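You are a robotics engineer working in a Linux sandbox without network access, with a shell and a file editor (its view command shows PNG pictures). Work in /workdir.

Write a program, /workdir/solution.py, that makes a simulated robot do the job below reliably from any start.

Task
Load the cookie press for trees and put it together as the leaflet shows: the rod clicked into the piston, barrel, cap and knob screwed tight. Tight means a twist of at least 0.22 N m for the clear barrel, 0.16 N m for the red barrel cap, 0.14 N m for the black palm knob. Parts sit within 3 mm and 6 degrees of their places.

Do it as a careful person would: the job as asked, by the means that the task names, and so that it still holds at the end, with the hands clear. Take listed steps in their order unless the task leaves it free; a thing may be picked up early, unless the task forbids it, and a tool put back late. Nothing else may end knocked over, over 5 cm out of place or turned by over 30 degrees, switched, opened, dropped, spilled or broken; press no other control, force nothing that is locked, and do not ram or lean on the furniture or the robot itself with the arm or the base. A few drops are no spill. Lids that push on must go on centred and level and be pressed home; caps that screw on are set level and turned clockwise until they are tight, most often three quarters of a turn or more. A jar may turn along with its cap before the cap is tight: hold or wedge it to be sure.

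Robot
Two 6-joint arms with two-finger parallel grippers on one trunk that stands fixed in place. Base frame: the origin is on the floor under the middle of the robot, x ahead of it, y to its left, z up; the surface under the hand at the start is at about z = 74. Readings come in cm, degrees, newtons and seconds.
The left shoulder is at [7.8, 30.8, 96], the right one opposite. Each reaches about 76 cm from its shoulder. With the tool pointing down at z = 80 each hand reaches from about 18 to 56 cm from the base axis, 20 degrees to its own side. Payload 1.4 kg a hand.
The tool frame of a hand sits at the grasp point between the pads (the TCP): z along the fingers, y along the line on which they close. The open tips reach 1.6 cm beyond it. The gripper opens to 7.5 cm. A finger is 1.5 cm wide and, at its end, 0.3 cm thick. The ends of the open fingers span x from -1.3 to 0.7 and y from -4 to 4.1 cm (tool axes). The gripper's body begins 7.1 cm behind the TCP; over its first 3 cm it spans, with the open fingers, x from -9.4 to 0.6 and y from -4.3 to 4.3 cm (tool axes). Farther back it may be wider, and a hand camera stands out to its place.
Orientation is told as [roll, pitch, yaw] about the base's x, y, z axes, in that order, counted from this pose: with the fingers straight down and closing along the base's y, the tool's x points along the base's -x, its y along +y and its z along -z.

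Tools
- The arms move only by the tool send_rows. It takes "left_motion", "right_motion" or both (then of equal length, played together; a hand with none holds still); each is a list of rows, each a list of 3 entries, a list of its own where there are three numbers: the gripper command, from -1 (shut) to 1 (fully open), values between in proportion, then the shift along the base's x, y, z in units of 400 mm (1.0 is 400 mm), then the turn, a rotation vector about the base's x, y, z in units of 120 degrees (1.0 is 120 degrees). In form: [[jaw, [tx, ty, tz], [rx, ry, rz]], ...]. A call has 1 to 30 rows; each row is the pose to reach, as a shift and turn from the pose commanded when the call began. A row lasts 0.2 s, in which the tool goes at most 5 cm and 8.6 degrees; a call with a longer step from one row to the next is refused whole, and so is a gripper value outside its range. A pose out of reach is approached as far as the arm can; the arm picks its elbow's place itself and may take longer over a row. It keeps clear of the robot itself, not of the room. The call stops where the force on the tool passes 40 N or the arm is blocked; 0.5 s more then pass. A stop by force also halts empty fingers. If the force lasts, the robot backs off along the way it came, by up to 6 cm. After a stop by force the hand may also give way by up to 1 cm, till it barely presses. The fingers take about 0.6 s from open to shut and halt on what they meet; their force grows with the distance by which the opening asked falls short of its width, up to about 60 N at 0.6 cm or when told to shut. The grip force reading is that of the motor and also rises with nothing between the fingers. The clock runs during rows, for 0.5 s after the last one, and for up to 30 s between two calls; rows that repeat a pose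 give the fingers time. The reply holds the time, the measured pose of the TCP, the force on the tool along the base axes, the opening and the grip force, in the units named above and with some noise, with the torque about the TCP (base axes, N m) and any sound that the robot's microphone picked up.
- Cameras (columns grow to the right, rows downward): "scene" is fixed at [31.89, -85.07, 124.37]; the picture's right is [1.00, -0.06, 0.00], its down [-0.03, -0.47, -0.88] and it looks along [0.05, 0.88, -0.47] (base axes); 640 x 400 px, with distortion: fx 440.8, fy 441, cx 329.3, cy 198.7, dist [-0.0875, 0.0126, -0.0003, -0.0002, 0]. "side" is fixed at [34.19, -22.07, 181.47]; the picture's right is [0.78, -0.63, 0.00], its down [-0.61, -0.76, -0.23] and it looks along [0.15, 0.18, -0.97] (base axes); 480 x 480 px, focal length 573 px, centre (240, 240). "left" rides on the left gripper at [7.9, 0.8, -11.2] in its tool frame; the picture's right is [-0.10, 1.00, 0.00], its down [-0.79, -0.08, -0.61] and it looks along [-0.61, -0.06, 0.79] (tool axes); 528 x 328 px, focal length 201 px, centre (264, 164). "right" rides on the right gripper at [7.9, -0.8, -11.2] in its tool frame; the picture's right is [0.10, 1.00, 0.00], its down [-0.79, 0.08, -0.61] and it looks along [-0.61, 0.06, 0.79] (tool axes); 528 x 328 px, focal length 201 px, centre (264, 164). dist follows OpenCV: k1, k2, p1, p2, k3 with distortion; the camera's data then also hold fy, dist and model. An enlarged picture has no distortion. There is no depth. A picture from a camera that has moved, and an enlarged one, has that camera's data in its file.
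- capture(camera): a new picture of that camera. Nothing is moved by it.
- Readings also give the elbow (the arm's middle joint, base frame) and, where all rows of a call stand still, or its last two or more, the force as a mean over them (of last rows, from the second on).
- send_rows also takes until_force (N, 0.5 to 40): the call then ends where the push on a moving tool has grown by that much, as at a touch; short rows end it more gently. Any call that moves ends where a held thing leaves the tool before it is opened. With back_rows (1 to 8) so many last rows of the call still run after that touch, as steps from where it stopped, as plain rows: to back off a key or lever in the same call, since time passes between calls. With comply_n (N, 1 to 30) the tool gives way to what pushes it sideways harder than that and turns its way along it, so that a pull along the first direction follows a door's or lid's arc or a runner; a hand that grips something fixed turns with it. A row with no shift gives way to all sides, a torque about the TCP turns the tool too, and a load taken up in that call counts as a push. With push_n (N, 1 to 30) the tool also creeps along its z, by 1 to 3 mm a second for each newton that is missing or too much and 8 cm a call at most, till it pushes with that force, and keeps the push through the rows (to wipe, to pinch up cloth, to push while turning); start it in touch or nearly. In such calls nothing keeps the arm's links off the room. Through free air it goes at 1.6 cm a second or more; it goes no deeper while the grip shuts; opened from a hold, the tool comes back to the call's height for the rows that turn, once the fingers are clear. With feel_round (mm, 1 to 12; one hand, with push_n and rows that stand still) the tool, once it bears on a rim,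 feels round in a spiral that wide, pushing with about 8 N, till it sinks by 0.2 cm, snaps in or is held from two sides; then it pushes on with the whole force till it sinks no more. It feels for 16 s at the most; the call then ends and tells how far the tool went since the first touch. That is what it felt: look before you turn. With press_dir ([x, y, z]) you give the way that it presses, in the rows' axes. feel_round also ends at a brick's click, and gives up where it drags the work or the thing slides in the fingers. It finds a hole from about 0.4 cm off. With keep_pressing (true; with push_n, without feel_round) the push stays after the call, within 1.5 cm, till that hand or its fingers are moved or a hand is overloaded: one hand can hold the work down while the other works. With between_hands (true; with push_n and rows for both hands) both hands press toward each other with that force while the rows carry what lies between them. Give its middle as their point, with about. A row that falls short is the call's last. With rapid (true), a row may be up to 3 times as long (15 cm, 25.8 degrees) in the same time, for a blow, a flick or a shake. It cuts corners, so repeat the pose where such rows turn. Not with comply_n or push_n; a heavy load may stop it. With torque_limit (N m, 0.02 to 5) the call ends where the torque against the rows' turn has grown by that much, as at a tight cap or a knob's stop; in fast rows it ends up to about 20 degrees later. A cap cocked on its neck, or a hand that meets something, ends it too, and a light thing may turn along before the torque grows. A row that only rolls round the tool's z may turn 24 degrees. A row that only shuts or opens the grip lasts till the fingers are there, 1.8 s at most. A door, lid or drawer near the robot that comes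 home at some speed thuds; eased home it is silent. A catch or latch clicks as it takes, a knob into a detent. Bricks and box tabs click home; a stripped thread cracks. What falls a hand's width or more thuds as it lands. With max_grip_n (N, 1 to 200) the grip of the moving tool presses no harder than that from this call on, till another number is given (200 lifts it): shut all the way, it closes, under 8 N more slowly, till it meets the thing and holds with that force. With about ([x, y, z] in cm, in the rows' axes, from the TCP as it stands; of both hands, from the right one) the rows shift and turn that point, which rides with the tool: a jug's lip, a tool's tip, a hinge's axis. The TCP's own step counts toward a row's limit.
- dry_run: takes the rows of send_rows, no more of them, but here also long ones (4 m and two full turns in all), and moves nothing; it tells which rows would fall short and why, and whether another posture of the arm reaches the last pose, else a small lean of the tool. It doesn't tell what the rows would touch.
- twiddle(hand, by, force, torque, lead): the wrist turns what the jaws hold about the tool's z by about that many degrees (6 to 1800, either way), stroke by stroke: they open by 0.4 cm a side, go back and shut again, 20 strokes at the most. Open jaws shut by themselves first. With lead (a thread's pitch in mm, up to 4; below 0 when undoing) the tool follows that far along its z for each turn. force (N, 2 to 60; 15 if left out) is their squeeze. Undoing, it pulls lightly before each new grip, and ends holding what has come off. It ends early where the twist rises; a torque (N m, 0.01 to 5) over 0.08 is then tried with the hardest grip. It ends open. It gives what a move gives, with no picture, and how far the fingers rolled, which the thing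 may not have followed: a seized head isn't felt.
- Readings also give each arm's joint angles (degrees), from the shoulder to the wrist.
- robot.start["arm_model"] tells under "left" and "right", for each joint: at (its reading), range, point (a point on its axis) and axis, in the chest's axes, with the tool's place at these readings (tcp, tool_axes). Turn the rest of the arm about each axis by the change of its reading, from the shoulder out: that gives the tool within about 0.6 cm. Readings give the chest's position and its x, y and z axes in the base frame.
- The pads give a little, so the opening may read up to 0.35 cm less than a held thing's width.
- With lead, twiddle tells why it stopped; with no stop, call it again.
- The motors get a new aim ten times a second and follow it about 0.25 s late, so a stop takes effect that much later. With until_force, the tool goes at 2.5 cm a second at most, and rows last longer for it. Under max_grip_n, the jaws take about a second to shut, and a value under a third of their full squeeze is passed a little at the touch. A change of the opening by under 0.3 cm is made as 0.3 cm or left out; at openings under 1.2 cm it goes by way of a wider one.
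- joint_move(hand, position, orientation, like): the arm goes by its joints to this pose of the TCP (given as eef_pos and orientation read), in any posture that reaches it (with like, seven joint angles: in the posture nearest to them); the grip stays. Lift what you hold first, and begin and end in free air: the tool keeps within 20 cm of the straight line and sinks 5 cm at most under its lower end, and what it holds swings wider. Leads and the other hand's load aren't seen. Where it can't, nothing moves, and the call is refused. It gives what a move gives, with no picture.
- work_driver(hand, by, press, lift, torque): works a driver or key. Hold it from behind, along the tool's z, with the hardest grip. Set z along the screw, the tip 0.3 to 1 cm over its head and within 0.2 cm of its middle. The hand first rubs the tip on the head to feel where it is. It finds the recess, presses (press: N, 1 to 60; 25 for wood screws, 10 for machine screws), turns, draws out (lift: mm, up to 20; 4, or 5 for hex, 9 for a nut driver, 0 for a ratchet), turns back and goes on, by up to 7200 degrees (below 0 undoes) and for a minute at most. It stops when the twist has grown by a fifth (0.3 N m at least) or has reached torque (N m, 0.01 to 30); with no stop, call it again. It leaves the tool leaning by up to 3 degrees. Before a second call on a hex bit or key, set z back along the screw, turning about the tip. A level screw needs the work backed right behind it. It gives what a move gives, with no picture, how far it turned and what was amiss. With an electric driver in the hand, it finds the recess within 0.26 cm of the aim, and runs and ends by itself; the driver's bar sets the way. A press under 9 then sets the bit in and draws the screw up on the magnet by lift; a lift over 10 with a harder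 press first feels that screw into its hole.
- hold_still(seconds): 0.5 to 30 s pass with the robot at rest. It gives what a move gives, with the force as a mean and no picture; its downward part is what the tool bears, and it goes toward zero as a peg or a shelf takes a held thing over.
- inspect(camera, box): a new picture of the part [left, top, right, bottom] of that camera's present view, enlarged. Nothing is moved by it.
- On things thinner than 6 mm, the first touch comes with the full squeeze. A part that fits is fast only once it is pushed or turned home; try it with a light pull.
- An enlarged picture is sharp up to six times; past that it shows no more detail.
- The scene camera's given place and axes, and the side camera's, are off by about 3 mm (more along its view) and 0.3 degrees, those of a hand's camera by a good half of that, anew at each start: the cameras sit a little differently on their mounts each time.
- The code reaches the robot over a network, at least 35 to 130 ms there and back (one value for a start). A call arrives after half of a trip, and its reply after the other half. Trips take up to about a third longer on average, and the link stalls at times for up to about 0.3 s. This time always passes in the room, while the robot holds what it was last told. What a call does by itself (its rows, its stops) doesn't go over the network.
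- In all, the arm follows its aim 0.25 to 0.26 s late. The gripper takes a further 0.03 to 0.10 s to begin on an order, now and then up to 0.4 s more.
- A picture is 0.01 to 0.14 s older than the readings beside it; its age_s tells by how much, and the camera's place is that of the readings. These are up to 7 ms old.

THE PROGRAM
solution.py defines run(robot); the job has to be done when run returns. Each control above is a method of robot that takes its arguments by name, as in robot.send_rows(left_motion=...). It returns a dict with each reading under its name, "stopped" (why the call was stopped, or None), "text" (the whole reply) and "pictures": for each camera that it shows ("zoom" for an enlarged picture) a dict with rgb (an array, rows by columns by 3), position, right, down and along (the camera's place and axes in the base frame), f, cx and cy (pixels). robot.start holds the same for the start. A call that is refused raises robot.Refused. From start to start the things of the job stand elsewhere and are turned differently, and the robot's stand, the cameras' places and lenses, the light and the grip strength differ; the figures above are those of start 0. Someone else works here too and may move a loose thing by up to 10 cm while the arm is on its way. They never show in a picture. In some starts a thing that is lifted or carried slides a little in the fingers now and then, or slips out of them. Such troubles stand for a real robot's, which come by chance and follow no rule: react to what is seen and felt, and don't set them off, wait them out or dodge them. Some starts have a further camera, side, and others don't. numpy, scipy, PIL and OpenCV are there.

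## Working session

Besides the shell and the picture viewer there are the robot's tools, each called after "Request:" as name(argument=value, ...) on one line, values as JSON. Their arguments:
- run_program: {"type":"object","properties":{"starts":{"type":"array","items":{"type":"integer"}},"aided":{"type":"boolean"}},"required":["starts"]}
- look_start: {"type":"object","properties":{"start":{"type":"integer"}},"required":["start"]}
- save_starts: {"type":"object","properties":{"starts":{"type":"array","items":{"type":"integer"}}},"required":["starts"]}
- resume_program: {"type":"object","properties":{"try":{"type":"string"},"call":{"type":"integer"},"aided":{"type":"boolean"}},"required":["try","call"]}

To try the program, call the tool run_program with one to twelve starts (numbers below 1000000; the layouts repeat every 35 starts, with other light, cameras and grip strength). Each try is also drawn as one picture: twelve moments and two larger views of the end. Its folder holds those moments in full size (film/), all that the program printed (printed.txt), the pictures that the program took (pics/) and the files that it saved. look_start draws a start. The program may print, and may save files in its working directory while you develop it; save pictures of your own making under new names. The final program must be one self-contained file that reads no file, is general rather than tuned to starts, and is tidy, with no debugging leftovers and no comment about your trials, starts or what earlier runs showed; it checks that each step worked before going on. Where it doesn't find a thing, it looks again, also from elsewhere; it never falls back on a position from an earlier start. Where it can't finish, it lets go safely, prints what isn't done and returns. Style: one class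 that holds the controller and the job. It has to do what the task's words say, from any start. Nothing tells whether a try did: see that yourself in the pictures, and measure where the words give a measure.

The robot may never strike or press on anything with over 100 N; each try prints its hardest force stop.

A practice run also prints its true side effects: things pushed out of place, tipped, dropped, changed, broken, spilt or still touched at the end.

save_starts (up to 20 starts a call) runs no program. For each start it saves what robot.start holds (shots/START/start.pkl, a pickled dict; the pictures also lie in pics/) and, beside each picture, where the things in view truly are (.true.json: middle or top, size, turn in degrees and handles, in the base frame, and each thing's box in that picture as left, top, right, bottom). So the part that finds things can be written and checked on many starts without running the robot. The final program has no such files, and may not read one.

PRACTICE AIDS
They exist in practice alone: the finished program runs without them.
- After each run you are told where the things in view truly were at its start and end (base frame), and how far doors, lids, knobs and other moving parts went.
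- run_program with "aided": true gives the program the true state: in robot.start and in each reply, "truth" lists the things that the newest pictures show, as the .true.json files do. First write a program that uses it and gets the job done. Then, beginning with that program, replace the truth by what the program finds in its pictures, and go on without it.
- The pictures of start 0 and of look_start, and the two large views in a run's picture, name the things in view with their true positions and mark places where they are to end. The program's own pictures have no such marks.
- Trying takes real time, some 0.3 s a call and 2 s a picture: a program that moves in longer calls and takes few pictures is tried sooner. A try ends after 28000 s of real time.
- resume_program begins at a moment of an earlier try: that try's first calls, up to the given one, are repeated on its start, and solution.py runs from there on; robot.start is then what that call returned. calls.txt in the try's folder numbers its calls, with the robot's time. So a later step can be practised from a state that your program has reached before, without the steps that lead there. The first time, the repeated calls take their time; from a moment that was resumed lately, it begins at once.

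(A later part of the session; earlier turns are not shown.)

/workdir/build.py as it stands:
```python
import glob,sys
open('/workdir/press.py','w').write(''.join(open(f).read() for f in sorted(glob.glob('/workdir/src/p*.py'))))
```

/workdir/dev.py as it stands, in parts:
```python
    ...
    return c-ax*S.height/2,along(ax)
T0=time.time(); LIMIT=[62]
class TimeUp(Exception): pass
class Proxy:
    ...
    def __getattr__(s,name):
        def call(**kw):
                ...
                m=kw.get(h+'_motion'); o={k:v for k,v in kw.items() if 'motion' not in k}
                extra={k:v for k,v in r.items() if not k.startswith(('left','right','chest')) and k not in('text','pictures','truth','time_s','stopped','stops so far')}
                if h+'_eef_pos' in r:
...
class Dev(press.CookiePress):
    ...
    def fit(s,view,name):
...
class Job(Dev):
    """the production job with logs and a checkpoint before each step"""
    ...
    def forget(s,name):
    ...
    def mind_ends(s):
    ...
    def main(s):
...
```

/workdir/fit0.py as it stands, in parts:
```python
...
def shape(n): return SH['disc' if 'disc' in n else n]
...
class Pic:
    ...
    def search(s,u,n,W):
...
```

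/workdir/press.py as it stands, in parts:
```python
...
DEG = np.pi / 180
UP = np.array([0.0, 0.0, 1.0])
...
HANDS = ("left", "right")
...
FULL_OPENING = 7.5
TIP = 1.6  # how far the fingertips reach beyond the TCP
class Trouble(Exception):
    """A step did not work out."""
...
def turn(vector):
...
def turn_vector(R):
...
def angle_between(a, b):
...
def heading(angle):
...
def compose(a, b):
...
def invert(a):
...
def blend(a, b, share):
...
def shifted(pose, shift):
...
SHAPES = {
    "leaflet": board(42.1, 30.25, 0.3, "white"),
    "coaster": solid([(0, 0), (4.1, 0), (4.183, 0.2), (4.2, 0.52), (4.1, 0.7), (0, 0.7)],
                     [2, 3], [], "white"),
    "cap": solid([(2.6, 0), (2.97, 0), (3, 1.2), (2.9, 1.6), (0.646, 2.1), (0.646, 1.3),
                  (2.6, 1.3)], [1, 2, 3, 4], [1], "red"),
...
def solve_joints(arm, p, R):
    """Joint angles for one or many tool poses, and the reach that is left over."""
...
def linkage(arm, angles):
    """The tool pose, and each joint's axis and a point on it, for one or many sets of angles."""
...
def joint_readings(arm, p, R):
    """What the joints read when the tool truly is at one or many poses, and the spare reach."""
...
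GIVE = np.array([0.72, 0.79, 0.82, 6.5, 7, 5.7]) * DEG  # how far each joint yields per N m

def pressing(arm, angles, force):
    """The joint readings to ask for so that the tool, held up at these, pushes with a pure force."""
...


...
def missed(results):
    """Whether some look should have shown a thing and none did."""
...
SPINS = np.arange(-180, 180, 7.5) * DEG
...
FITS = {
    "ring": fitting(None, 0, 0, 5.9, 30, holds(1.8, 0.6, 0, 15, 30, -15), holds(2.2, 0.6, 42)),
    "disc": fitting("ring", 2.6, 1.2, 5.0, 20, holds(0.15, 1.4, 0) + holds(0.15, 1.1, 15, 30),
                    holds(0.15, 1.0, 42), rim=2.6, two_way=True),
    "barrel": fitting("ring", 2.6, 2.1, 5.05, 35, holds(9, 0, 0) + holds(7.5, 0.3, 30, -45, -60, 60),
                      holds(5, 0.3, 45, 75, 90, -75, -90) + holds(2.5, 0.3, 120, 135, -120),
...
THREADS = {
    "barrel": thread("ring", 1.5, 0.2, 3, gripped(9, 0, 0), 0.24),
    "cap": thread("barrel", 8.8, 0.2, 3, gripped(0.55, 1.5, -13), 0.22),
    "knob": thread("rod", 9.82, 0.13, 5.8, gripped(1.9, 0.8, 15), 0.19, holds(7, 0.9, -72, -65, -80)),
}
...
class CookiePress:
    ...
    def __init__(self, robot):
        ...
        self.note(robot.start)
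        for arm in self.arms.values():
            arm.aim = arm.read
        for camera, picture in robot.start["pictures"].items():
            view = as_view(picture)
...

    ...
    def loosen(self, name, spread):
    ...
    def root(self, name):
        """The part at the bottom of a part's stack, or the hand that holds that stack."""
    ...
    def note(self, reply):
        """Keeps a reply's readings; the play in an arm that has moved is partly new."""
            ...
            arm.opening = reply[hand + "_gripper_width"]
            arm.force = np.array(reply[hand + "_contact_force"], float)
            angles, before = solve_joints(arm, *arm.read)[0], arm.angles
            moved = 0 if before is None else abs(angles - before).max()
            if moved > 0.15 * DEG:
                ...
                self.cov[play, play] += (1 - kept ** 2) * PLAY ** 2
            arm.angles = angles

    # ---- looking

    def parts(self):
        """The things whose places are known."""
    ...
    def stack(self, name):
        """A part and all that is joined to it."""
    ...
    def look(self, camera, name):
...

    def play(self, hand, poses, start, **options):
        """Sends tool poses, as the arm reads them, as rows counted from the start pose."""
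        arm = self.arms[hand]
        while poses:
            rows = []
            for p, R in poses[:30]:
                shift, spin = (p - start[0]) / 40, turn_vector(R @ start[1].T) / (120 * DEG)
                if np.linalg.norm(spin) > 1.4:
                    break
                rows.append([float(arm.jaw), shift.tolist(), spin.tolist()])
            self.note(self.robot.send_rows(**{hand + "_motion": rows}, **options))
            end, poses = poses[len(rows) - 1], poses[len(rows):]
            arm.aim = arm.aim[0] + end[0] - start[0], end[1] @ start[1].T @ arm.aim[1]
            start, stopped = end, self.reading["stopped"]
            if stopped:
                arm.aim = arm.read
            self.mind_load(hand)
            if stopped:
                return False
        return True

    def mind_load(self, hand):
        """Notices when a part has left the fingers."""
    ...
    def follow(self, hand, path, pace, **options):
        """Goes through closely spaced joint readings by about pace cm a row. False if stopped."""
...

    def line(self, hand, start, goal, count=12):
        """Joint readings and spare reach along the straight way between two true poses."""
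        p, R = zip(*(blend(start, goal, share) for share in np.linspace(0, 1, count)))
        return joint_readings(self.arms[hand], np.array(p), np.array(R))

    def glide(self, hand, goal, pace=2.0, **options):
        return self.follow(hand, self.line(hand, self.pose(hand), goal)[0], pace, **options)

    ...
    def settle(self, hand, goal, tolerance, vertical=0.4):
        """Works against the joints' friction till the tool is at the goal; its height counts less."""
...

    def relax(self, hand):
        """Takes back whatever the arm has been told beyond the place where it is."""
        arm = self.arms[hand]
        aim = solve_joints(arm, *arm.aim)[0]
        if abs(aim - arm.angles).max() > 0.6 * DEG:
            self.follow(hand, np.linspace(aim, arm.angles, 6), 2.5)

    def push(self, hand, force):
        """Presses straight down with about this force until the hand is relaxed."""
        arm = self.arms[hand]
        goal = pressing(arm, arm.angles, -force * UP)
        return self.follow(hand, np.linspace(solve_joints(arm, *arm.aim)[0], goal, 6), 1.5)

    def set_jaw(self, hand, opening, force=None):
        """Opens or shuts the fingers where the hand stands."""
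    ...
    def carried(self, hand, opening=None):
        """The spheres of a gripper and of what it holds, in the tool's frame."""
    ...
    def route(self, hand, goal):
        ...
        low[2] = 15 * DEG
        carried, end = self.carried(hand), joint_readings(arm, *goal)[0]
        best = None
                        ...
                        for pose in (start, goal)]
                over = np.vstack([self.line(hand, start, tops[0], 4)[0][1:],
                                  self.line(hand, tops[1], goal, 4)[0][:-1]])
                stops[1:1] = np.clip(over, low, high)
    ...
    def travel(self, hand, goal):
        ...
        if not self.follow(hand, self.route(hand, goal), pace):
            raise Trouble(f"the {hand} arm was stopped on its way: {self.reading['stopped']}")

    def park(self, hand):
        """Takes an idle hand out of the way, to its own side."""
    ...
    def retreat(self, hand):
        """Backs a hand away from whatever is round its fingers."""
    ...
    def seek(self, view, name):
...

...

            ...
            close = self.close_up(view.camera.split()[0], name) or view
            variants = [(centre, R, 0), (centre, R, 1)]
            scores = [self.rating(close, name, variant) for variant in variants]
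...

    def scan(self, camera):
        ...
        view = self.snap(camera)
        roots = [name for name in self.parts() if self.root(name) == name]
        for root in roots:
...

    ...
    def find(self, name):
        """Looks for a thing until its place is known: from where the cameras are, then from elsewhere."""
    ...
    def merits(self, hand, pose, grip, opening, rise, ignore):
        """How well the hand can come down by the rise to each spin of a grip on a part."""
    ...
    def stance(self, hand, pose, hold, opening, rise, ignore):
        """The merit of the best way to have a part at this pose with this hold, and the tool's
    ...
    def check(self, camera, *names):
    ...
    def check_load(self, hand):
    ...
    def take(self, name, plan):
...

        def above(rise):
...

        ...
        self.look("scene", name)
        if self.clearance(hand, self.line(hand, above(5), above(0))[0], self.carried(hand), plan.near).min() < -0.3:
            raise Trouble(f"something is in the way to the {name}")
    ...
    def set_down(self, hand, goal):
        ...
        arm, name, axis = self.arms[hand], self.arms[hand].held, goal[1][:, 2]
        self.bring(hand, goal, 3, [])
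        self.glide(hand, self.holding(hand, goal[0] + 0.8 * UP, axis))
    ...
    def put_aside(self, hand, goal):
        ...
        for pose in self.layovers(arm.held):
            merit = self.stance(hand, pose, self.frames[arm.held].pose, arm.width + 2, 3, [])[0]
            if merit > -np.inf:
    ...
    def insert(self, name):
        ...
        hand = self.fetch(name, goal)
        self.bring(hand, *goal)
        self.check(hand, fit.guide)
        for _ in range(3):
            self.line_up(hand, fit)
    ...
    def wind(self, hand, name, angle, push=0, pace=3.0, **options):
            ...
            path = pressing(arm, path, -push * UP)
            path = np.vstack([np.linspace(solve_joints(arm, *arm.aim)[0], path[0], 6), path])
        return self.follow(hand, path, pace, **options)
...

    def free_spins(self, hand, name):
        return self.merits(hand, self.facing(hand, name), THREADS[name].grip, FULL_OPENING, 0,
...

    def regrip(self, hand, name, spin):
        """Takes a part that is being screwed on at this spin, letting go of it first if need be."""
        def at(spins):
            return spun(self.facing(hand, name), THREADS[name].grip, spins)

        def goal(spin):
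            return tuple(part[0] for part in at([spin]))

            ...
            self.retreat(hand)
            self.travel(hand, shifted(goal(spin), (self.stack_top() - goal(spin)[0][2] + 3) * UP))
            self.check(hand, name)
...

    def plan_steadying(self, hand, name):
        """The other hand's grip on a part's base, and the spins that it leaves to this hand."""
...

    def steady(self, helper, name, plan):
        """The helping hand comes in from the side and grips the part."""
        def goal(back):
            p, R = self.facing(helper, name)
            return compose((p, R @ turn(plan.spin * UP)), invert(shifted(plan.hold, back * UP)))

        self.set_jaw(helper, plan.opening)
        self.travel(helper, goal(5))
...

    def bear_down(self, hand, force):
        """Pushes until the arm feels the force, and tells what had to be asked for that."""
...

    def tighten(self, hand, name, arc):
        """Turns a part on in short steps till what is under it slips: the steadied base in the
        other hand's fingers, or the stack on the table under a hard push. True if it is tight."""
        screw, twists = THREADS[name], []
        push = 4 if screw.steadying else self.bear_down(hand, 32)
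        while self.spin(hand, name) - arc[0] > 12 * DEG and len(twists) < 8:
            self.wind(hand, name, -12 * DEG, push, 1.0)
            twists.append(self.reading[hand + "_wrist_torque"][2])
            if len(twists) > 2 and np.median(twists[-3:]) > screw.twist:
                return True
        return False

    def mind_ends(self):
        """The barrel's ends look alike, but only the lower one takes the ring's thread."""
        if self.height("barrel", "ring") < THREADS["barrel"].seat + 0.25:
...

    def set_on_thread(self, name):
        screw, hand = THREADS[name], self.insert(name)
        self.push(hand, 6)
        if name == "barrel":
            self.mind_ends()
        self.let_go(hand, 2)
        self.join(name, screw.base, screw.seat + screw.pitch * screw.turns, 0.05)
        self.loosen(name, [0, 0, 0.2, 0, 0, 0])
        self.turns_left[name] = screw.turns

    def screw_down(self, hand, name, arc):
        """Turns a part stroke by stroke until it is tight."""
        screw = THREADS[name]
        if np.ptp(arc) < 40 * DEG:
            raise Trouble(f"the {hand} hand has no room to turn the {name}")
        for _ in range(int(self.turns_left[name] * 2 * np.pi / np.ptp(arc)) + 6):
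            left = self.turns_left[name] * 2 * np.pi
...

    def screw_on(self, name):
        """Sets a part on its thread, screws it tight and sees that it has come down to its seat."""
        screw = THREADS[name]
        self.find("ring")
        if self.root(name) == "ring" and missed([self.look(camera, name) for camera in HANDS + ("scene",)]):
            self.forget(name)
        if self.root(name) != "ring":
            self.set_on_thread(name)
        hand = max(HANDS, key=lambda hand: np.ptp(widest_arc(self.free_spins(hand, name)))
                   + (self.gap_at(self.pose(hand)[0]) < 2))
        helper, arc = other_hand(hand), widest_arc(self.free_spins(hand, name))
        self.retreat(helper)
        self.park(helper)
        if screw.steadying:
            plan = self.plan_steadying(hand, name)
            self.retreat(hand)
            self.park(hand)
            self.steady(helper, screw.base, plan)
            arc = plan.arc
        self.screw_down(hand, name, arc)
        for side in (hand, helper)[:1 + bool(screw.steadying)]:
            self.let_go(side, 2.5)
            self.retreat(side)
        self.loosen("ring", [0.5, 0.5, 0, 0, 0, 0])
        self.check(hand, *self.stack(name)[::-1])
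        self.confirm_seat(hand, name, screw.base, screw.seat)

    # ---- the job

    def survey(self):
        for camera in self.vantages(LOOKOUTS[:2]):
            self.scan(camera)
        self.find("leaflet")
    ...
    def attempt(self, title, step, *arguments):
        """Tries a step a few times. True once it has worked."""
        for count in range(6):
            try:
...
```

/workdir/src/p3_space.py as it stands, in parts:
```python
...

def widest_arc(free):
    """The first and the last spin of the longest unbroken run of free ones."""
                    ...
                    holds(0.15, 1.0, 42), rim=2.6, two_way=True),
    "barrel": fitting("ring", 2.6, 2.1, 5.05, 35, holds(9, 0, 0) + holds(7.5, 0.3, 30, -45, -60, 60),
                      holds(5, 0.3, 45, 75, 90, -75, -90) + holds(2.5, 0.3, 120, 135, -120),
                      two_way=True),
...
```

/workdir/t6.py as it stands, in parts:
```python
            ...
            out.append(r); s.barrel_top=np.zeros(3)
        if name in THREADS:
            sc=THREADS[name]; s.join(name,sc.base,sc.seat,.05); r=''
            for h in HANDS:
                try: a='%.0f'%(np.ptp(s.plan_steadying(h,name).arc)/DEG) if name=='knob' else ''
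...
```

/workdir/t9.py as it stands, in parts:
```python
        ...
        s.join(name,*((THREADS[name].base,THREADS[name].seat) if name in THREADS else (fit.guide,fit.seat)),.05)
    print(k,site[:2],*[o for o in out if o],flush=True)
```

View /workdir/shots/12/pics/000_scene.png

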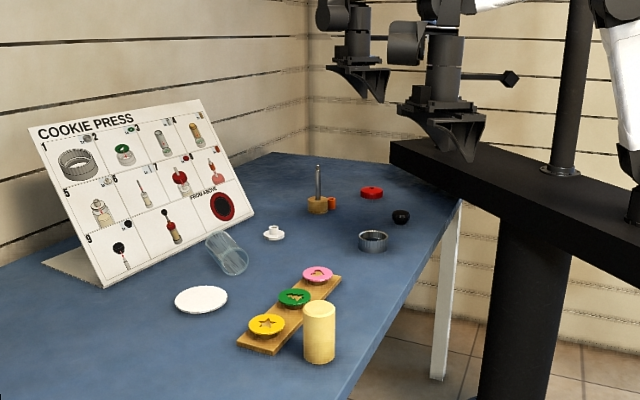

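```bash
cd /workdir
cat > ed.py <<'E'
def sub(f,a,b,n=1):
    f='/workdir/src/'+{1:'p1_head',2:'p2_fit',3:'p3_space',4:'p4_core',5:'p5a_route',55:'p5b_find',6:'p6_grasp',7:'p7_job'}[f]+'.py'
    s=open(f).read(); assert s.count(a)>=1,(f,a); assert n!=1 or s.count(a)==1,('many',f,a); open(f,'w').write(s.replace(a,b))
def method(f,name,new):
    import re
    f='/workdir/src/'+{1:'p1_head',2:'p2_fit',3:'p3_space',4:'p4_core',5:'p5a_route',55:'p5b_find',6:'p6_grasp',7:'p7_job'}[f]+'.py'
    s=open(f).read(); m=re.search(r'^( *)def %s\(.*\n(?:(?:\1 .*)?\n)*'%name,s,re.M); assert m,name
    body=m[0]; tail=body[len(body.rstrip('\n')):]
    open(f,'w').write(s[:m.start()]+(new.strip('\n')+tail if new else '')+s[m.end():])
E
python - <<'E'
from ed import *
method(1,'pressing','''
def pressing(arm, angles, force, torque=np.zeros(3)):
    """The joint readings to ask for so that the tool, held up at these, exerts a force and a torque."""
    chain = linkage(arm, angles)
    return angles + GIVE * (np.cross(chain.axes, chain.p[..., None, :] - chain.points) @ force / 100
                            + chain.axes @ torque)


def within_reach(arm, p, R):
    """Joint readings for many tool poses, with the tool leant outwards where the wrist needs that."""
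    for _ in range(15):
        angles = joint_readings(arm, p, R)[0]
        excess = np.clip(angles[:, 3:4] - arm.limits[3, 1] + 2 * DEG, 0, 10 * DEG)
        if not excess.any():
            break
        R = turn(-0.3 * excess * heading(angles[:, 0] + np.pi / 2)) @ R
    return angles
''')
sub(4,'''        for arm in self.arms.values():
            arm.aim = arm.read
''','')
sub(4,'''            arm.angles = angles

''','''            arm.angles = angles
            arm.aim = pressing(arm, angles, -arm.force, -arm.torque)

''')
sub(4,'''            arm.force = np.array(reply[hand + "_contact_force"], float)
''','''            arm.force = np.array(reply[hand + "_contact_force"], float)
            arm.torque = np.array(reply[hand + "_wrist_torque"], float)
''')
method(4,'play','''
    def play(self, hand, poses, start, **options):
        """Sends tool poses, as the arm reads them, as rows counted from the start pose.
        False if the arm is stopped or falls short."""
        arm = self.arms[hand]
        while poses:
            rows = []
            for p, R in poses[:30]:
                shift, spin = (p - start[0]) / 40, turn_vector(R @ start[1].T) / (120 * DEG)
                if np.linalg.norm(spin) > 1.4:
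                    break
                rows.append([float(arm.jaw), shift.tolist(), spin.tolist()])
            self.note(self.robot.send_rows(**{hand + "_motion": rows}, **options))
            start, poses = poses[len(rows) - 1], poses[len(rows):]
            stopped = self.reading["stopped"] or "out of reach" in self.reading["text"]
            self.mind_load(hand)
            if stopped:
                return False
        return True
''')
method(4,'line','''
    def line(self, hand, start, goal, count=12):
        """Joint readings along the straight way between two true poses."""
        p, R = zip(*(blend(start, goal, share) for share in np.linspace(0, 1, count)))
        return within_reach(self.arms[hand], np.array(p), np.array(R))
''')
sub(4,'self.line(hand, self.pose(hand), goal)[0], pace','self.line(hand, self.pose(hand), goal), pace')
method(4,'relax','''
    def relax(self, hand):
        """Takes back whatever the arm has been told beyond the place where it is."""
        arm = self.arms[hand]
        for limit in (0.8, 1.5, 1.5):
            if abs(arm.aim - arm.angles).max() > limit * DEG:
                self.follow(hand, np.linspace(arm.aim, arm.angles, 6), 2.5)
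''')
method(4,'push','''
    def push(self, hand, force):
        """Presses straight down with about this force until the hand is relaxed."""
        arm = self.arms[hand]
        return self.follow(hand, np.linspace(arm.aim, pressing(arm, arm.angles, -force * UP), 6), 1.5)
''')
sub(5,'''self.line(hand, start, tops[0], 4)[0][1:],
                                  self.line(hand, tops[1], goal, 4)[0][:-1]])''','''self.line(hand, start, tops[0], 4)[1:],
                                  self.line(hand, tops[1], goal, 4)[:-1]])''')
sub(5,'carried, end = self.carried(hand), joint_readings(arm, *goal)[0]','carried, end = self.carried(hand), self.line(hand, goal, goal, 1)[0]')
sub(5,'''was stopped on its way: {self.reading['stopped']}")''','''was stopped on its way")''')
sub(6,'self.line(hand, above(5), above(0))[0]','self.line(hand, above(5), above(0))')
# set-down tolerance
sub(6,'''merit = self.stance(hand, pose, self.frames[arm.held].pose, arm.width + 2, 3, [])[0]''','''merit = self.stance(hand, shifted(pose, 0.5 * UP), self.frames[arm.held].pose, arm.width + 2, 3, [])[0]''')
sub(6,'''        self.bring(hand, goal, 3, [])''','''        self.bring(hand, shifted(goal, 0.5 * UP), 3, [])''')
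# rack
sub(55,'''variants = [(centre, R, 0), (centre, R, 1)]''','''variants = [(centre, R, 0), (centre, R, 1)][:2 - shape.flat]''')
sub(55,'''roots = [name for name in self.parts() if self.root(name) == name]''','''roots = [name for name in self.parts() if self.root(name) == name != "rack"]''')
# screwing
method(3,'widest_arc','''
def widest_arc(free, doors):
    """The widest unbroken run of free spins that has a door, which is a spin with a merit."""
    labels = ndimage.label(free)[0]
    runs = [labels == label for label in set(labels[free & (doors > -np.inf)])]
    return best(Record(merit=np.ptp(SPINS[run]), arc=SPINS[run][[0, -1]], door=SPINS[run][doors[run].argmax()])
                for run in runs if np.ptp(SPINS[run]) > 40 * DEG)
''')
sub(3,'''holds(9, 0, 0) + holds(7.5, 0.3, 30, -45, -60, 60),
                      holds(5, 0.3, 45, 75, 90, -75, -90) + holds(2.5, 0.3, 120, 135, -120),''','''holds(7.5, 0.3, 60, 45, 70),
                      holds(7.5, 0.3, -45, -60) + holds(5, 0.3, 90) + holds(2.5, 0.3, 120, 135, -120),''')
sub(7,'np.linspace(solve_joints(arm, *arm.aim)[0], path[0], 6)','np.linspace(arm.aim, path[0], 6)')
method(7,'wind','''
    def wind(self, hand, name, angle, push, pace=3.0):
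        """Turns the hand about a part's axis, pressing down meanwhile."""
        arm, centre, start = self.arms[hand], self.pose(name)[0], self.pose(hand)
        p, R = spun((centre, np.eye(3)), shifted(start, -centre),
                    np.linspace(0, angle, 2 + int(abs(angle) / (4 * DEG))))
        path = pressing(arm, joint_readings(arm, p, R)[0], -push * UP)
        self.follow(hand, np.vstack([np.linspace(arm.aim, path[0], 6), path]), pace)
''')
method(7,'free_spins','''
    def grips(self, hand, name, spins, rise=0.0):
        """The tool's poses for screwing a part at these spins."""
        return spun(shifted(self.facing(hand, name), rise * UP), THREADS[name].grip, spins)

    def grip(self, hand, name, spin, rise=0.0):
        return tuple(part[0] for part in self.grips(hand, name, [spin], rise))

    def headroom(self, name):
        """How far a hand that screws a part has to rise to be clear of the stack."""
        top = max(self.on_axis(part, SHAPES[part].height)[2] for part in self.stack(name))
        return top + TIP + 1.5 - compose(self.pose(name), THREADS[name].grip)[0][2]

    def turning_plans(self, hand, name):
        """Ways for this hand to screw a part: its arc of spins, the door through which it comes
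        and goes, and how the other hand steadies the base meanwhile."""
        screw, arm, helper = THREADS[name], self.arms[hand], other_hand(hand)
        free, doors = (self.merits(hand, self.facing(hand, name), screw.grip, FULL_OPENING, rise,
                                   self.stack(name)) for rise in (0, self.headroom(name)))
        options = [] if screw.steadying else [(0, np.inf, None)]
        turning = arm_spheres(arm, joint_readings(arm, *self.grips(hand, name, SPINS))[0],
                              hand_spheres(FITS[name].width + 2))
        pose, opening = self.facing(helper, screw.base), FITS[screw.base].width + 3
        for hold in screw.steadying:
            merit = np.minimum(*(self.merits(helper, pose, invert(shifted(hold, back * UP)), opening, 0,
                                             self.stack(name)) for back in (0, 5)))
            angles = joint_readings(self.arms[helper], *spun(pose, invert(hold), SPINS))[0]
            for k in np.flatnonzero(merit > -np.inf):
                spheres = arm_spheres(self.arms[helper], angles[k:k + 1], hand_spheres(opening))
                options.append((merit[k], gaps_to(spheres, *turning), (hold, SPINS[k], opening)))
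        for merit, gaps, steadying in options:
            plan = widest_arc((free > -np.inf) & (gaps > 1), doors)
            if plan:
                plan.merit = merit + 1.5 * plan.merit + self.in_grip(hand, name, plan.arc)
                plan.hand, plan.steadying = hand, steadying
                yield plan

    def in_grip(self, hand, name, arc):
        """Whether the hand is round the part already, as it has to be for screwing."""
        spin, (p, R) = self.spin(hand, name), self.pose(hand)
        goal = self.grip(hand, name, spin)
        return (arc[0] - 4 * DEG < spin < arc[1] + 4 * DEG and np.linalg.norm(p - goal[0]) < 2
                and angle_between(R[:, 2], goal[1][:, 2]) < 8 * DEG)

    def come_round(self, hand, name, door):
        """Brings the open hand down round a part that is to be screwed."""
        self.set_jaw(hand, FITS[name].width + 2)
        self.travel(hand, self.grip(hand, name, door, self.headroom(name) + 0.5))
        self.check(hand, name)
        self.settle(hand, self.grip(hand, name, door, self.headroom(name) - 0.5), 0.3)
        self.glide(hand, self.grip(hand, name, door, 0.8))

    def swivel(self, hand, name, spin):
        """Lets go of a part that is being screwed on, and turns the open hand round it to this spin."""
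        arm = self.arms[hand]
        self.let_go(hand, FITS[name].width + 2 - arm.opening)
        self.loosen(self.root(name), [0.3, 0.3, 0.02, 0, 0, 0])
        self.check(hand, name)
        path = joint_readings(arm, *self.grips(hand, name, np.linspace(self.spin(hand, name), spin, 40)))[0]
        if not self.follow(hand, np.vstack([arm.angles, path]), 3):
            raise Trouble(f"the {hand} hand can't turn round the {name}")
''')
method(7,'regrip','''
    def regrip(self, hand, name, spin):
        self.swivel(hand, name, spin)
        self.check(hand, name, THREADS[name].base)
        self.settle(hand, self.grip(hand, name, spin), 0.15)
        self.clasp(hand, FITS[name].width, 60)
''')
method(7,'stack_top','')
method(7,'plan_steadying','')
method(7,'bear_down','')
sub(7,'''    def steady(self, helper, name, plan):''','''    def steady(self, helper, name, hold, spin, opening):''')
sub(7,'''R @ turn(plan.spin * UP)), invert(shifted(plan.hold, back * UP)))''','''R @ turn(spin * UP)), invert(shifted(hold, back * UP)))''')
sub(7,'''        self.set_jaw(helper, plan.opening)''','''        self.set_jaw(helper, opening)''')
method(7,'tighten','''
    def tighten(self, hand, name, arc):
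        """Turns a part on in short steps till what is under it slips: the steadied base in the
        other hand's fingers, or the stack on the table under a hard push. True if it is tight."""
        screw, twists, tight = THREADS[name], [], 0
        pushes = (4,) if screw.steadying else (18, 27, 33)
        for push in pushes:
            self.push(hand, push)
        while self.spin(hand, name) - arc[0] > 10 * DEG and len(twists) < 9 and tight < 2:
            self.wind(hand, name, -12 * DEG, pushes[-1], 1.0)
            twists.append(self.arms[hand].torque[2])
            tight += len(twists) > 2 and np.median(twists[-3:]) > screw.twist
        return tight > 0
''')
method(7,'set_on_thread','''
    def set_on_thread(self, name):
        screw, hand = THREADS[name], self.insert(name)
        self.push(hand, 6)
        if name == "barrel":
            self.relax(hand)
            self.check_fit(hand, "ring")
            self.mind_ends()
        self.let_go(hand, 2)
        self.join(name, screw.base, screw.seat + screw.pitch * screw.turns, 0.05)
        self.loosen(name, [0, 0, 0.2, 0, 0, 0])
        self.turns_left[name] = screw.turns
''')
sub(7,'''        if np.ptp(arc) < 40 * DEG:
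            raise Trouble(f"the {hand} hand has no room to turn the {name}")
''','')
method(7,'screw_on','''
    def screw_on(self, name):
        """Sets a part on its thread, screws it tight and sees that it has come down to its seat."""
        screw = THREADS[name]
        self.find("ring")
        if self.root(name) == "ring" and missed([self.look(camera, name) for camera in HANDS + ("scene",)]):
            self.forget(name)
        if self.root(name) != "ring":
            self.set_on_thread(name)
        plan = best(plan for hand in HANDS for plan in self.turning_plans(hand, name))
        if not plan:
            raise Trouble(f"no hand has room to turn the {name}")
        hand, helper = plan.hand, other_hand(plan.hand)
        self.retreat(helper)
        self.park(helper)
        if plan.steadying:
            self.retreat(hand)
            self.park(hand)
            self.steady(helper, screw.base, *plan.steadying)
        if not self.in_grip(hand, name, plan.arc):
            self.retreat(hand)
            self.come_round(hand, name, plan.door)
        self.screw_down(hand, name, plan.arc)
        self.swivel(hand, name, plan.door)
        self.retreat(hand)
        if plan.steadying:
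            self.let_go(helper, 2.5)
            self.retreat(helper)
        self.loosen("ring", [0.5, 0.5, 0, 0, 0, 0])
        self.check(hand, *self.stack(name)[::-1])
        self.confirm_seat(hand, name, screw.base, screw.seat)
''')
method(7,'line_up','''
    def check_fit(self, hand, guide):
        """Measures the held part and its guide; the clear barrel needs a second point of view."""
        self.check_load(hand)
        self.check(hand, guide)
        for name in ("barrel", "ring") if self.arms[hand].held == "barrel" else ():
            self.look("scene", name)

    def line_up(self, hand, fit):
        """Holds the part just above its entry, in line with its guide."""
        for rise, tolerance in ((0.9, 0.25), (0.5, 0.15), (0.45, 0.08)):
            self.settle(hand, self.holding(hand, self.on_axis(fit.guide, fit.entry + rise)), tolerance)
            if tolerance > 0.1:
                self.check_fit(hand, fit.guide)
''')
sub(7,'''        self.bring(hand, *goal)
        self.check(hand, fit.guide)''','''        self.bring(hand, *goal)
        self.check(hand, fit.guide)
        self.look("scene", name)''')
sub(7,'for count in range(6):','for count in range(8):')
E
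python - <<'E'
s=open('/workdir/dev.py').read()
s=s.replace("if not k.startswith(('left','right','chest')) and","if not k.startswith(('left_','right_','chest')) and 'allow' not in k and")
open('/workdir/dev.py','w').write(s)
s=open('/workdir/t9.py').read()
s=s.replace("    print(k,site","""        if name in THREADS:
            p=best(p for h in HANDS for p in s.turning_plans(h,name)); out.append('%s%.0f'%(p.hand[0],np.ptp(p.arc)/DEG) if p else name+':NOTURN')
    print(k,site""")
open('/workdir/t9.py','w').write(s)
E
python build.py; (timeout 550 python t9.py "range(0,35,2)" > /tmp/a.txt 2>&1 & timeout 550 python t9.py "range(1,35,2)" > /tmp/b.txt 2>&1; wait); cat /tmp/a.txt /tmp/b.txt | sort -n
```

```text
0 [35. -2.] l240 r90 l165
1 [ 32. -10.] r240 r255 r225
2 [ 35. -11.] r240 r240 r225
3 [29. -1.] l240 l240 r225
4 [27. -5.] l240 r255 r225
5 [27. -8.] l240 r255 r225
6 [31.  4.] l240 l240 r180
7 [34. -6.] l240 cap:l2.5 r240 r225
8 [26.  2.] barrel:VIAl l240 l240 r225
9 [35.  2.] l240 cap:r3.3 l90 r165
10 [ 33. -11.] barrel:VIAl r240 r255 r225
11 [24.  3.] l195 l188 r225
12 [29.  1.] BARREL:NONE[70.  1.] l240 l240 l225
13 [29. -9.] barrel:VIAl l240 r255 r225
14 [35. -2.] barrel:VIAl l240 r90 l165
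15 [31.  2.] l240 l240 l225
16 [42.  1.] l225 l45 l120
17 [29. -3.] l240 r240 r225
18 [30.  2.] l240 l240 l225
19 [32.  4.] barrel:VIAr l240 l240 r165
20 [28.  1.] barrel:VIAl l240 l240 l225
21 [34.  5.] l240 dough:VIAr l240 l225
22 [25. -1.] l240 r195 l225
23 [33.  9.] l240 l240 l225
24 [35. -7.] r240 r240 r225
25 [30. -1.] l240 r240 r225
26 [28.  4.] l240 l240 l225
27 [25.  3.] l240 l203 l225
28 [31. -3.] barrel:VIAl l240 r240 r225
29 [28.  2.] l240 l240 l225
30 [32. -5.] l240 r240 r225
31 [33.  5.] l240 l240 l225
32 [31. -2.] l240 r240 r225
33 [33. -5.] l240 r240 r225
34 [33. -3.] l240 r240 l180
```

```bash
cd /workdir; cat > job.py <<'E'
import sys; sys.path.insert(0,'/workdir')
from dev import *
def run(robot):
    Job(robot).main()
E
cp job.py solution.py; sed -i 's/LIMIT=\[62\]/LIMIT=[50]/' dev.py
```

```text
(no output)
```

Request:
run_program(starts=[2,3,7,8,9,14,16,21], aided=true)

```text
start 2: the program ran to its end; ended at 179 s after 154 calls; force stops 0; side effects: none; picture: runs/029_start2/film.png
truly, at the start (base frame, cm): foot ring middle [47.3, -17.6, 75.3], turned -151.0 degrees; green tree disc middle [33.6, 15.4, 76.3], turned -88.0 degrees; dough log middle [56.4, -14.3, 77.8], turned 121.0 degrees; white piston middle [34.2, -23.7, 75.1], turned 160.0 degrees; orange stop collar middle [46.1, -7.4, 75.2], turned 62.0 degrees; clear barrel middle [39.4, 0.6, 76.6], turned -14.0 degrees; steel rod middle [50.0, -27.0, 80.1], turned -90.0 degrees; red barrel cap middle [45.9, -46.8, 75.0], turned 8.0 degrees; black palm knob middle [36.0, -50.5, 75.4], turned 64.0 degrees; yellow star disc middle [34.0, 24.5, 76.3], turned -90.0 degrees; white coaster middle [49.0, 20.0, 74.3], turned -90.0 degrees; pink heart disc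 middle [34.0, 7.5, 76.3], turned -90.0 degrees
truly, at the end (base frame, cm): foot ring middle [27.1, -18.6, 75.3], turned 166.0 degrees; green tree disc middle [24.6, -3.9, 74.1], turned -52.0 degrees; dough log middle [56.4, -14.3, 77.8], turned 121.0 degrees; white piston middle [34.2, -23.7, 75.1], turned 160.0 degrees; orange stop collar middle [46.1, -7.4, 75.2], turned 62.0 degrees; clear barrel middle [39.4, 0.6, 76.6], turned -14.0 degrees; steel rod middle [50.0, -27.0, 80.1], turned -90.0 degrees; red barrel cap middle [45.9, -46.8, 75.0], turned 8.0 degrees; black palm knob middle [36.0, -50.5, 75.4], turned 64.0 degrees; yellow star disc middle [34.0, 24.5, 76.3], turned -90.0 degrees; white coaster middle [49.0, 20.0, 74.3], turned -90.0 degrees; pink heart disc middle [34.0, 7.5, 76.3], turned -90.0 degrees
Trouble with 'lay the tree disc into the ring': the disc does not sit in its place
Trouble with 'lay the tree disc into the ring': no hand can take the disc
Trouble with 'lay the tree disc into the ring': no hand can take the disc
Trouble with 'lay the tree disc into the ring': the right arm was stopped on its way
Trouble with 'lay the tree disc into the ring': the right arm was stopped on its way
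Trouble with 'lay the tree disc into the ring': the right arm was stopped on its way
Trouble with 'lay the tree disc into the ring': the right arm was stopped on its way
Trouble with 'lay the tree disc into the ring': the right arm was stopped on its way
Not done: lay the tree disc into the ring; screw the barrel tight; load the dough; put the piston in; click the rod into the piston; screw the cap tight; slide the collar on; screw the knob tight

start 3: the program ran to its end; ended at 213 s after 198 calls; force stops 0; side effects: none; picture: runs/029_start3/film.png
truly, at the start (base frame, cm): foot ring middle [60.2, -13.3, 75.3], turned 75.0 degrees; green tree disc middle [39.3, 40.4, 76.3], turned -88.0 degrees; dough log middle [44.6, 35.1, 76.6], turned 61.0 degrees; white piston middle [51.7, 13.9, 75.1], turned -17.0 degrees; orange stop collar middle [50.3, -13.9, 75.2], turned -33.0 degrees; clear barrel middle [30.8, 39.7, 76.6], turned -46.0 degrees; steel rod middle [55.0, -2.0, 80.1], turned -90.0 degrees; red barrel cap middle [46.5, -35.0, 75.0], turned -44.0 degrees; black palm knob middle [39.8, 10.2, 75.4], turned 120.0 degrees; yellow star disc middle [39.0, 49.5, 76.3], turned -90.0 degrees; pink heart disc middle [34.3, 30.1, 74.7], turned -107.0 degrees; white coaster middle [53.5, 37.9, 74.3], turned -84.0 degrees
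truly, at the end (base frame, cm): foot ring middle [28.7, 0.6, 75.3], turned 90.0 degrees; green tree disc middle [29.3, 2.0, 76.7], turned 143.0 degrees; dough log middle [44.6, 35.1, 76.6], turned 61.0 degrees; white piston middle [51.7, 13.9, 75.1], turned -17.0 degrees; orange stop collar middle [50.3, -13.9, 75.2], turned -33.0 degrees; clear barrel middle [30.8, 39.7, 76.6], turned -46.0 degrees; steel rod middle [55.0, -2.0, 80.1], turned -90.0 degrees; red barrel cap middle [46.5, -35.0, 75.0], turned -44.0 degrees; black palm knob middle [39.8, 10.2, 75.4], turned 120.0 degrees; pink heart disc middle [34.3, 30.1, 74.7], turned -107.0 degrees; yellow star disc middle [39.0, 49.5, 76.3], turned -90.0 degrees; white coaster middle [53.5, 37.9, 74.3], turned -84.0 degrees
Trouble with 'stand the foot ring up': the ring has been moved
Trouble with 'lay the tree disc into the ring': the ring is not where it was
Trouble with 'lay the tree disc into the ring': no hand can take the disc
Trouble with 'lay the tree disc into the ring': no hand can take the disc
Trouble with 'lay the tree disc into the ring': no hand can take the disc
Trouble with 'lay the tree disc into the ring': no hand can take the disc
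Trouble with 'lay the tree disc into the ring': no hand can take the disc
Trouble with 'lay the tree disc into the ring': the left hand shut to 0.0 cm instead of 5.0
Trouble with 'lay the tree disc into the ring': no hand can take the disc
Not done: lay the tree disc into the ring; screw the barrel tight; load the dough; put the piston in; click the rod into the piston; screw the cap tight; slide the collar on; screw the knob tight

start 7: the program ran to its end; ended at 178 s after 172 calls; force stops 0; side effects: none; picture: runs/029_start7/film.png
truly, at the start (base frame, cm): foot ring middle [32.4, -3.1, 75.3], turned -176.0 degrees; green tree disc middle [39.4, 35.6, 76.3], turned -88.0 degrees; dough log middle [66.4, 17.6, 77.8], turned 92.0 degrees; white piston middle [55.9, 14.6, 75.1], turned 139.0 degrees; orange stop collar middle [45.7, -11.2, 75.2], turned -46.0 degrees; clear barrel middle [35.3, 9.3, 76.6], turned 90.0 degrees; steel rod middle [55.0, -7.0, 80.1], turned -90.0 degrees; red barrel cap middle [53.8, 0.1, 75.0], turned 90.0 degrees; black palm knob middle [46.9, -27.9, 75.4], turned 167.0 degrees; yellow star disc middle [39.0, 44.5, 76.3], turned -90.0 degrees; pink heart disc middle [39.0, 27.5, 76.3], turned -90.0 degrees; white coaster middle [54.0, 40.0, 74.3], turned -90.0 degrees
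truly, at the end (base frame, cm): foot ring middle [30.3, -3.8, 75.3], turned -157.0 degrees; green tree disc middle [28.9, -3.2, 76.7], turned -148.0 degrees; dough log middle [66.4, 17.6, 77.8], turned 92.0 degrees; white piston middle [55.9, 14.6, 75.1], turned 139.0 degrees; orange stop collar middle [45.7, -11.2, 75.2], turned -46.0 degrees; clear barrel middle [35.3, 9.3, 76.6], turned 90.0 degrees; steel rod middle [55.0, -7.0, 80.1], turned -90.0 degrees; red barrel cap middle [53.8, 0.1, 75.0], turned 90.0 degrees; black palm knob middle [46.9, -27.9, 75.4], turned 167.0 degrees; yellow star disc middle [39.0, 44.5, 76.3], turned -90.0 degrees; pink heart disc middle [39.0, 27.5, 76.3], turned -90.0 degrees; white coaster middle [54.0, 40.0, 74.3], turned -90.0 degrees
Trouble with 'lay the tree disc into the ring': the disc does not sit in its place
Trouble with 'lay the tree disc into the ring': the left hand shut to 5.66 cm instead of 5.0
Trouble with 'lay the tree disc into the ring': no hand can take the disc
Trouble with 'lay the tree disc into the ring': no hand can take the disc
Trouble with 'lay the tree disc into the ring': no hand can take the disc
Trouble with 'lay the tree disc into the ring': no hand can take the disc
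Trouble with 'lay the tree disc into the ring': no hand can take the disc
Trouble with 'lay the tree disc into the ring': no hand can take the disc
Not done: lay the tree disc into the ring; screw the barrel tight; load the dough; put the piston in; click the rod into the piston; screw the cap tight; slide the collar on; screw the knob tight

start 8: the program ran to its end; ended at 559 s after 423 calls; force stops 0; side effects: none; picture: runs/029_start8/film.png
truly, at the start (base frame, cm): foot ring middle [56.2, -2.9, 75.3], turned 136.0 degrees; green tree disc middle [33.6, 20.5, 76.3], turned -91.0 degrees; dough log middle [42.6, 2.9, 77.8], turned 46.0 degrees; white piston middle [30.8, -6.4, 75.1], turned -166.0 degrees; orange stop collar middle [24.9, -9.8, 75.2], turned -95.0 degrees; clear barrel middle [52.6, 10.0, 76.6], turned 148.0 degrees; steel rod middle [50.0, -22.0, 80.1], turned -90.0 degrees; red barrel cap middle [43.6, -6.8, 75.0], turned -3.0 degrees; black palm knob middle [38.3, -14.7, 75.4], turned 167.0 degrees; pink heart disc middle [34.0, 12.5, 76.3], turned -90.0 degrees; yellow star disc middle [34.0, 29.5, 76.3], turned -90.0 degrees; white coaster middle [49.0, 25.0, 74.3], turned -90.0 degrees
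truly, at the end (base frame, cm): foot ring middle [27.6, 3.1, 75.3], turned 166.0 degrees; green tree disc middle [27.4, 3.4, 76.4], turned -132.0 degrees; dough log middle [42.6, 2.9, 77.8], turned 46.0 degrees; white piston middle [30.8, -6.4, 75.1], turned -166.0 degrees; orange stop collar middle [24.9, -9.8, 75.2], turned -95.0 degrees; clear barrel middle [52.6, 10.0, 76.6], turned 148.0 degrees; steel rod middle [50.0, -22.0, 80.1], turned -90.0 degrees; red barrel cap middle [43.6, -6.8, 75.0], turned -3.0 degrees; black palm knob middle [38.3, -14.7, 75.4], turned 167.0 degrees; yellow star disc middle [34.0, 29.5, 76.3], turned -90.0 degrees; pink heart disc middle [34.0, 12.5, 76.3], turned -90.0 degrees; white coaster middle [49.0, 25.0, 74.3], turned -90.0 degrees
Trouble with 'lay the tree disc into the ring': the disc does not sit in its place
Trouble with 'lay the tree disc into the ring': the disc is nowhere to be seen
Trouble with 'lay the tree disc into the ring': the disc is nowhere to be seen
Trouble with 'lay the tree disc into the ring': the disc is nowhere to be seen
Trouble with 'lay the tree disc into the ring': the disc is nowhere to be seen
Trouble with 'lay the tree disc into the ring': the disc is nowhere to be seen
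Trouble with 'lay the tree disc into the ring': the disc is nowhere to be seen
Trouble with 'lay the tree disc into the ring': the disc is nowhere to be seen
Not done: lay the tree disc into the ring; screw the barrel tight; load the dough; put the piston in; click the rod into the piston; screw the cap tight; slide the collar on; screw the knob tight

start 9: the program ran to its end; ended at 197 s after 181 calls; force stops 0; side effects: none; picture: runs/029_start9/film.png
truly, at the start (base frame, cm): foot ring middle [35.1, 4.6, 75.3], turned -171.0 degrees; green tree disc middle [44.0, 21.0, 76.3], turned -90.0 degrees; dough log middle [70.0, 20.9, 77.8], turned -11.0 degrees; white piston middle [38.4, -10.1, 75.1], turned 49.0 degrees; orange stop collar middle [52.3, -22.9, 75.2], turned 105.0 degrees; clear barrel middle [56.0, -4.7, 76.6], turned -80.0 degrees; steel rod middle [60.0, -22.0, 80.1], turned -90.0 degrees; red barrel cap middle [60.2, -35.8, 75.0], turned -54.0 degrees; black palm knob middle [42.9, -52.1, 75.4], turned 81.0 degrees; pink heart disc middle [44.0, 12.5, 76.3], turned -90.0 degrees; yellow star disc middle [44.0, 29.5, 76.3], turned -90.0 degrees; white coaster middle [59.0, 25.0, 74.3], turned -90.0 degrees
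truly, at the end (base frame, cm): foot ring middle [33.3, 1.2, 75.3], turned -150.0 degrees; green tree disc middle [30.8, -3.7, 74.1], turned -128.0 degrees; dough log middle [70.0, 20.9, 77.8], turned -11.0 degrees; white piston middle [38.4, -10.1, 75.1], turned 49.0 degrees; orange stop collar middle [52.3, -22.9, 75.2], turned 105.0 degrees; clear barrel middle [56.0, -4.7, 76.6], turned -80.0 degrees; steel rod middle [60.0, -22.0, 80.1], turned -90.0 degrees; red barrel cap middle [60.2, -35.8, 75.0], turned -54.0 degrees; black palm knob middle [42.9, -52.1, 75.4], turned 81.0 degrees; yellow star disc middle [44.0, 29.5, 76.3], turned -90.0 degrees; pink heart disc middle [44.0, 12.5, 76.3], turned -90.0 degrees
Trouble with 'lay the tree disc into the ring': the disc does not sit in its place
Trouble with 'lay the tree disc into the ring': the ring is not where it was
Trouble with 'lay the tree disc into the ring': the disc does not sit in its place
Trouble with 'lay the tree disc into the ring': no hand can take the disc
Trouble with 'lay the tree disc into the ring': no hand can take the disc
Trouble with 'lay the tree disc into the ring': no hand can take the disc
Trouble with 'lay the tree disc into the ring': no hand can take the disc
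Trouble with 'lay the tree disc into the ring': no hand can take the disc
Not done: lay the tree disc into the ring; screw the barrel tight; load the dough; put the piston in; click the rod into the piston; screw the cap tight; slide the collar on; screw the knob tight

start 14: the program ran to its end; ended at 351 s after 296 calls; force stops 0; side effects: cp barrel on the floor; picture: runs/029_start14/film.png
truly, at the start (base frame, cm): foot ring middle [39.3, -13.5, 75.3], turned 17.0 degrees; green tree disc middle [39.5, 20.9, 76.3], turned -91.0 degrees; dough log middle [62.4, 27.4, 76.1], turned -73.0 degrees; white piston middle [37.9, -35.5, 75.1], turned -35.0 degrees; orange stop collar middle [49.2, -24.4, 75.2], turned 64.0 degrees; clear barrel middle [51.4, -3.4, 76.6], turned 164.0 degrees; steel rod middle [55.0, -22.0, 80.1], turned -90.0 degrees; red barrel cap middle [58.6, -38.3, 75.0], turned 90.0 degrees; black palm knob middle [59.5, -30.6, 75.4], turned 55.0 degrees; pink heart disc middle [39.0, 12.5, 76.3], turned -90.0 degrees; yellow star disc middle [39.0, 29.5, 76.3], turned -90.0 degrees; white coaster middle [51.8, 24.8, 74.3], turned -61.0 degrees
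truly, at the end (base frame, cm): foot ring middle [29.9, -4.1, 75.3], turned 40.0 degrees; green tree disc middle [29.8, -4.1, 75.3], turned -60.0 degrees; dough log middle [62.4, 27.4, 76.1], turned -73.0 degrees; white piston middle [37.9, -35.5, 75.1], turned -35.0 degrees; orange stop collar middle [49.2, -24.4, 75.2], turned 64.0 degrees; clear barrel middle [35.4, -14.0, 2.6], turned 69.0 degrees; steel rod middle [55.0, -22.0, 80.1], turned -90.0 degrees; red barrel cap middle [58.6, -38.3, 75.0], turned 90.0 degrees; black palm knob middle [59.5, -30.6, 75.4], turned 55.0 degrees; yellow star disc middle [39.0, 29.5, 76.3], turned -90.0 degrees; pink heart disc middle [39.0, 12.5, 76.3], turned -90.0 degrees; white coaster middle [51.8, 24.8, 74.3], turned -61.0 degrees
Trouble with 'lay the tree disc into the ring': the left hand shut to 1.93 cm instead of 5.0
Trouble with 'lay the tree disc into the ring': the disc has been moved
Trouble with 'screw the barrel tight': the barrel is not where it was
Trouble with 'screw the barrel tight': no hand can take the barrel
Trouble with 'screw the barrel tight': no hand can take the barrel
Trouble with 'screw the barrel tight': no hand can take the barrel
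Trouble with 'screw the barrel tight': no hand can take the barrel
Trouble with 'screw the barrel tight': no hand can take the barrel
Trouble with 'screw the barrel tight': no hand can take the barrel
Trouble with 'screw the barrel tight': no hand can take the barrel
Not done: screw the barrel tight; load the dough; put the piston in; click the rod into the piston; screw the cap tight; slide the collar on; screw the knob tight

start 16: the program ran to its end; ended at 218 s after 197 calls; force stops 0; side effects: none; picture: runs/029_start16/film.png
truly, at the start (base frame, cm): foot ring middle [51.0, 14.8, 75.3], turned 49.0 degrees; green tree disc middle [34.0, 21.0, 76.3], turned -90.0 degrees; dough log middle [42.1, 9.9, 77.8], turned -158.0 degrees; white piston middle [39.8, -28.4, 75.1], turned -42.0 degrees; orange stop collar middle [32.1, -46.3, 75.2], turned -155.0 degrees; clear barrel middle [36.1, -5.9, 76.6], turned -68.0 degrees; steel rod middle [50.0, -22.0, 80.1], turned -90.0 degrees; red barrel cap middle [46.7, -11.0, 75.0], turned 43.0 degrees; black palm knob middle [34.6, -18.1, 75.4], turned -128.0 degrees; pink heart disc middle [34.0, 12.5, 76.3], turned -90.0 degrees; yellow star disc middle [34.0, 29.5, 76.3], turned -90.0 degrees; white coaster middle [49.0, 25.0, 74.3], turned -90.0 degrees; leaflet middle [67.8, 8.6, 87.3], turned -92.0 degrees
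truly, at the end (base frame, cm): foot ring middle [26.4, 5.5, 75.3], turned -56.0 degrees; green tree disc middle [22.6, 10.0, 74.1], turned -124.0 degrees; dough log middle [42.1, 9.9, 77.8], turned -158.0 degrees; white piston middle [39.8, -28.4, 75.1], turned -42.0 degrees; orange stop collar middle [32.1, -46.3, 75.2], turned -155.0 degrees; clear barrel middle [36.1, -5.9, 76.6], turned -68.0 degrees; steel rod middle [50.0, -22.0, 80.1], turned -90.0 degrees; red barrel cap middle [46.7, -11.0, 75.0], turned 43.0 degrees; black palm knob middle [34.6, -18.1, 75.4], turned -128.0 degrees; yellow star disc middle [34.0, 29.5, 76.3], turned -90.0 degrees; pink heart disc middle [34.0, 12.5, 76.3], turned -90.0 degrees; white coaster middle [49.0, 25.0, 74.3], turned -90.0 degrees
Trouble with 'lay the tree disc into the ring': the disc does not sit in its place
Trouble with 'lay the tree disc into the ring': no hand can take the disc
Trouble with 'lay the tree disc into the ring': the right hand shut to 0.0 cm instead of 5.0
Trouble with 'lay the tree disc into the ring': no hand can take the disc
Trouble with 'lay the tree disc into the ring': no hand can take the disc
Trouble with 'lay the tree disc into the ring': no hand can take the disc
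Trouble with 'lay the tree disc into the ring': no hand can take the disc
Trouble with 'lay the tree disc into the ring': no hand can take the disc
Not done: lay the tree disc into the ring; screw the barrel tight; load the dough; put the piston in; click the rod into the piston; screw the cap tight; slide the collar on; screw the knob tight

start 21: the program ran to its end; ended at 181 s after 169 calls; force stops 0; side effects: none; picture: runs/029_start21/film.png
truly, at the start (base frame, cm): foot ring middle [34.8, -23.4, 75.3], turned -135.0 degrees; green tree disc middle [63.5, 22.3, 76.3], turned -136.0 degrees; dough log middle [68.2, 2.0, 77.8], turned -30.0 degrees; white piston middle [32.8, -3.2, 75.1], turned 156.0 degrees; orange stop collar middle [40.9, 8.7, 75.2], turned 6.0 degrees; clear barrel middle [54.4, 24.9, 76.6], turned -97.0 degrees; steel rod middle [44.6, -19.1, 80.1], turned -135.0 degrees; red barrel cap middle [54.6, 6.8, 75.0], turned -54.0 degrees; black palm knob middle [51.2, -22.7, 75.4], turned 42.0 degrees; leaflet middle [66.3, -33.2, 87.3], turned -139.0 degrees; pink heart disc middle [57.6, 16.6, 76.3], turned -135.0 degrees
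truly, at the end (base frame, cm): foot ring middle [24.9, -11.1, 75.3], turned -57.0 degrees; green tree disc middle [25.5, -17.9, 74.1], turned -132.0 degrees; dough log middle [68.2, 2.0, 77.8], turned -30.0 degrees; white piston middle [32.8, -3.2, 75.1], turned 156.0 degrees; orange stop collar middle [40.9, 8.7, 75.2], turned 6.0 degrees; clear barrel middle [54.4, 24.9, 76.6], turned -97.0 degrees; steel rod middle [44.6, -19.1, 80.1], turned -135.0 degrees; red barrel cap middle [54.6, 6.8, 75.0], turned -54.0 degrees; black palm knob middle [51.2, -22.7, 75.4], turned 42.0 degrees
Trouble with 'lay the tree disc into the ring': the disc does not sit in its place
Trouble with 'lay the tree disc into the ring': something is in the way to the disc
Trouble with 'lay the tree disc into the ring': no hand can take the disc
Trouble with 'lay the tree disc into the ring': no hand can take the disc
Trouble with 'lay the tree disc into the ring': no hand can take the disc
Trouble with 'lay the tree disc into the ring': no hand can take the disc
Trouble with 'lay the tree disc into the ring': no hand can take the disc
Trouble with 'lay the tree disc into the ring': no hand can take the disc
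Not done: lay the tree disc into the ring; screw the barrel tight; load the dough; put the piston in; click the rod into the piston; screw the cap tight; slide the collar on; screw the knob tight
```

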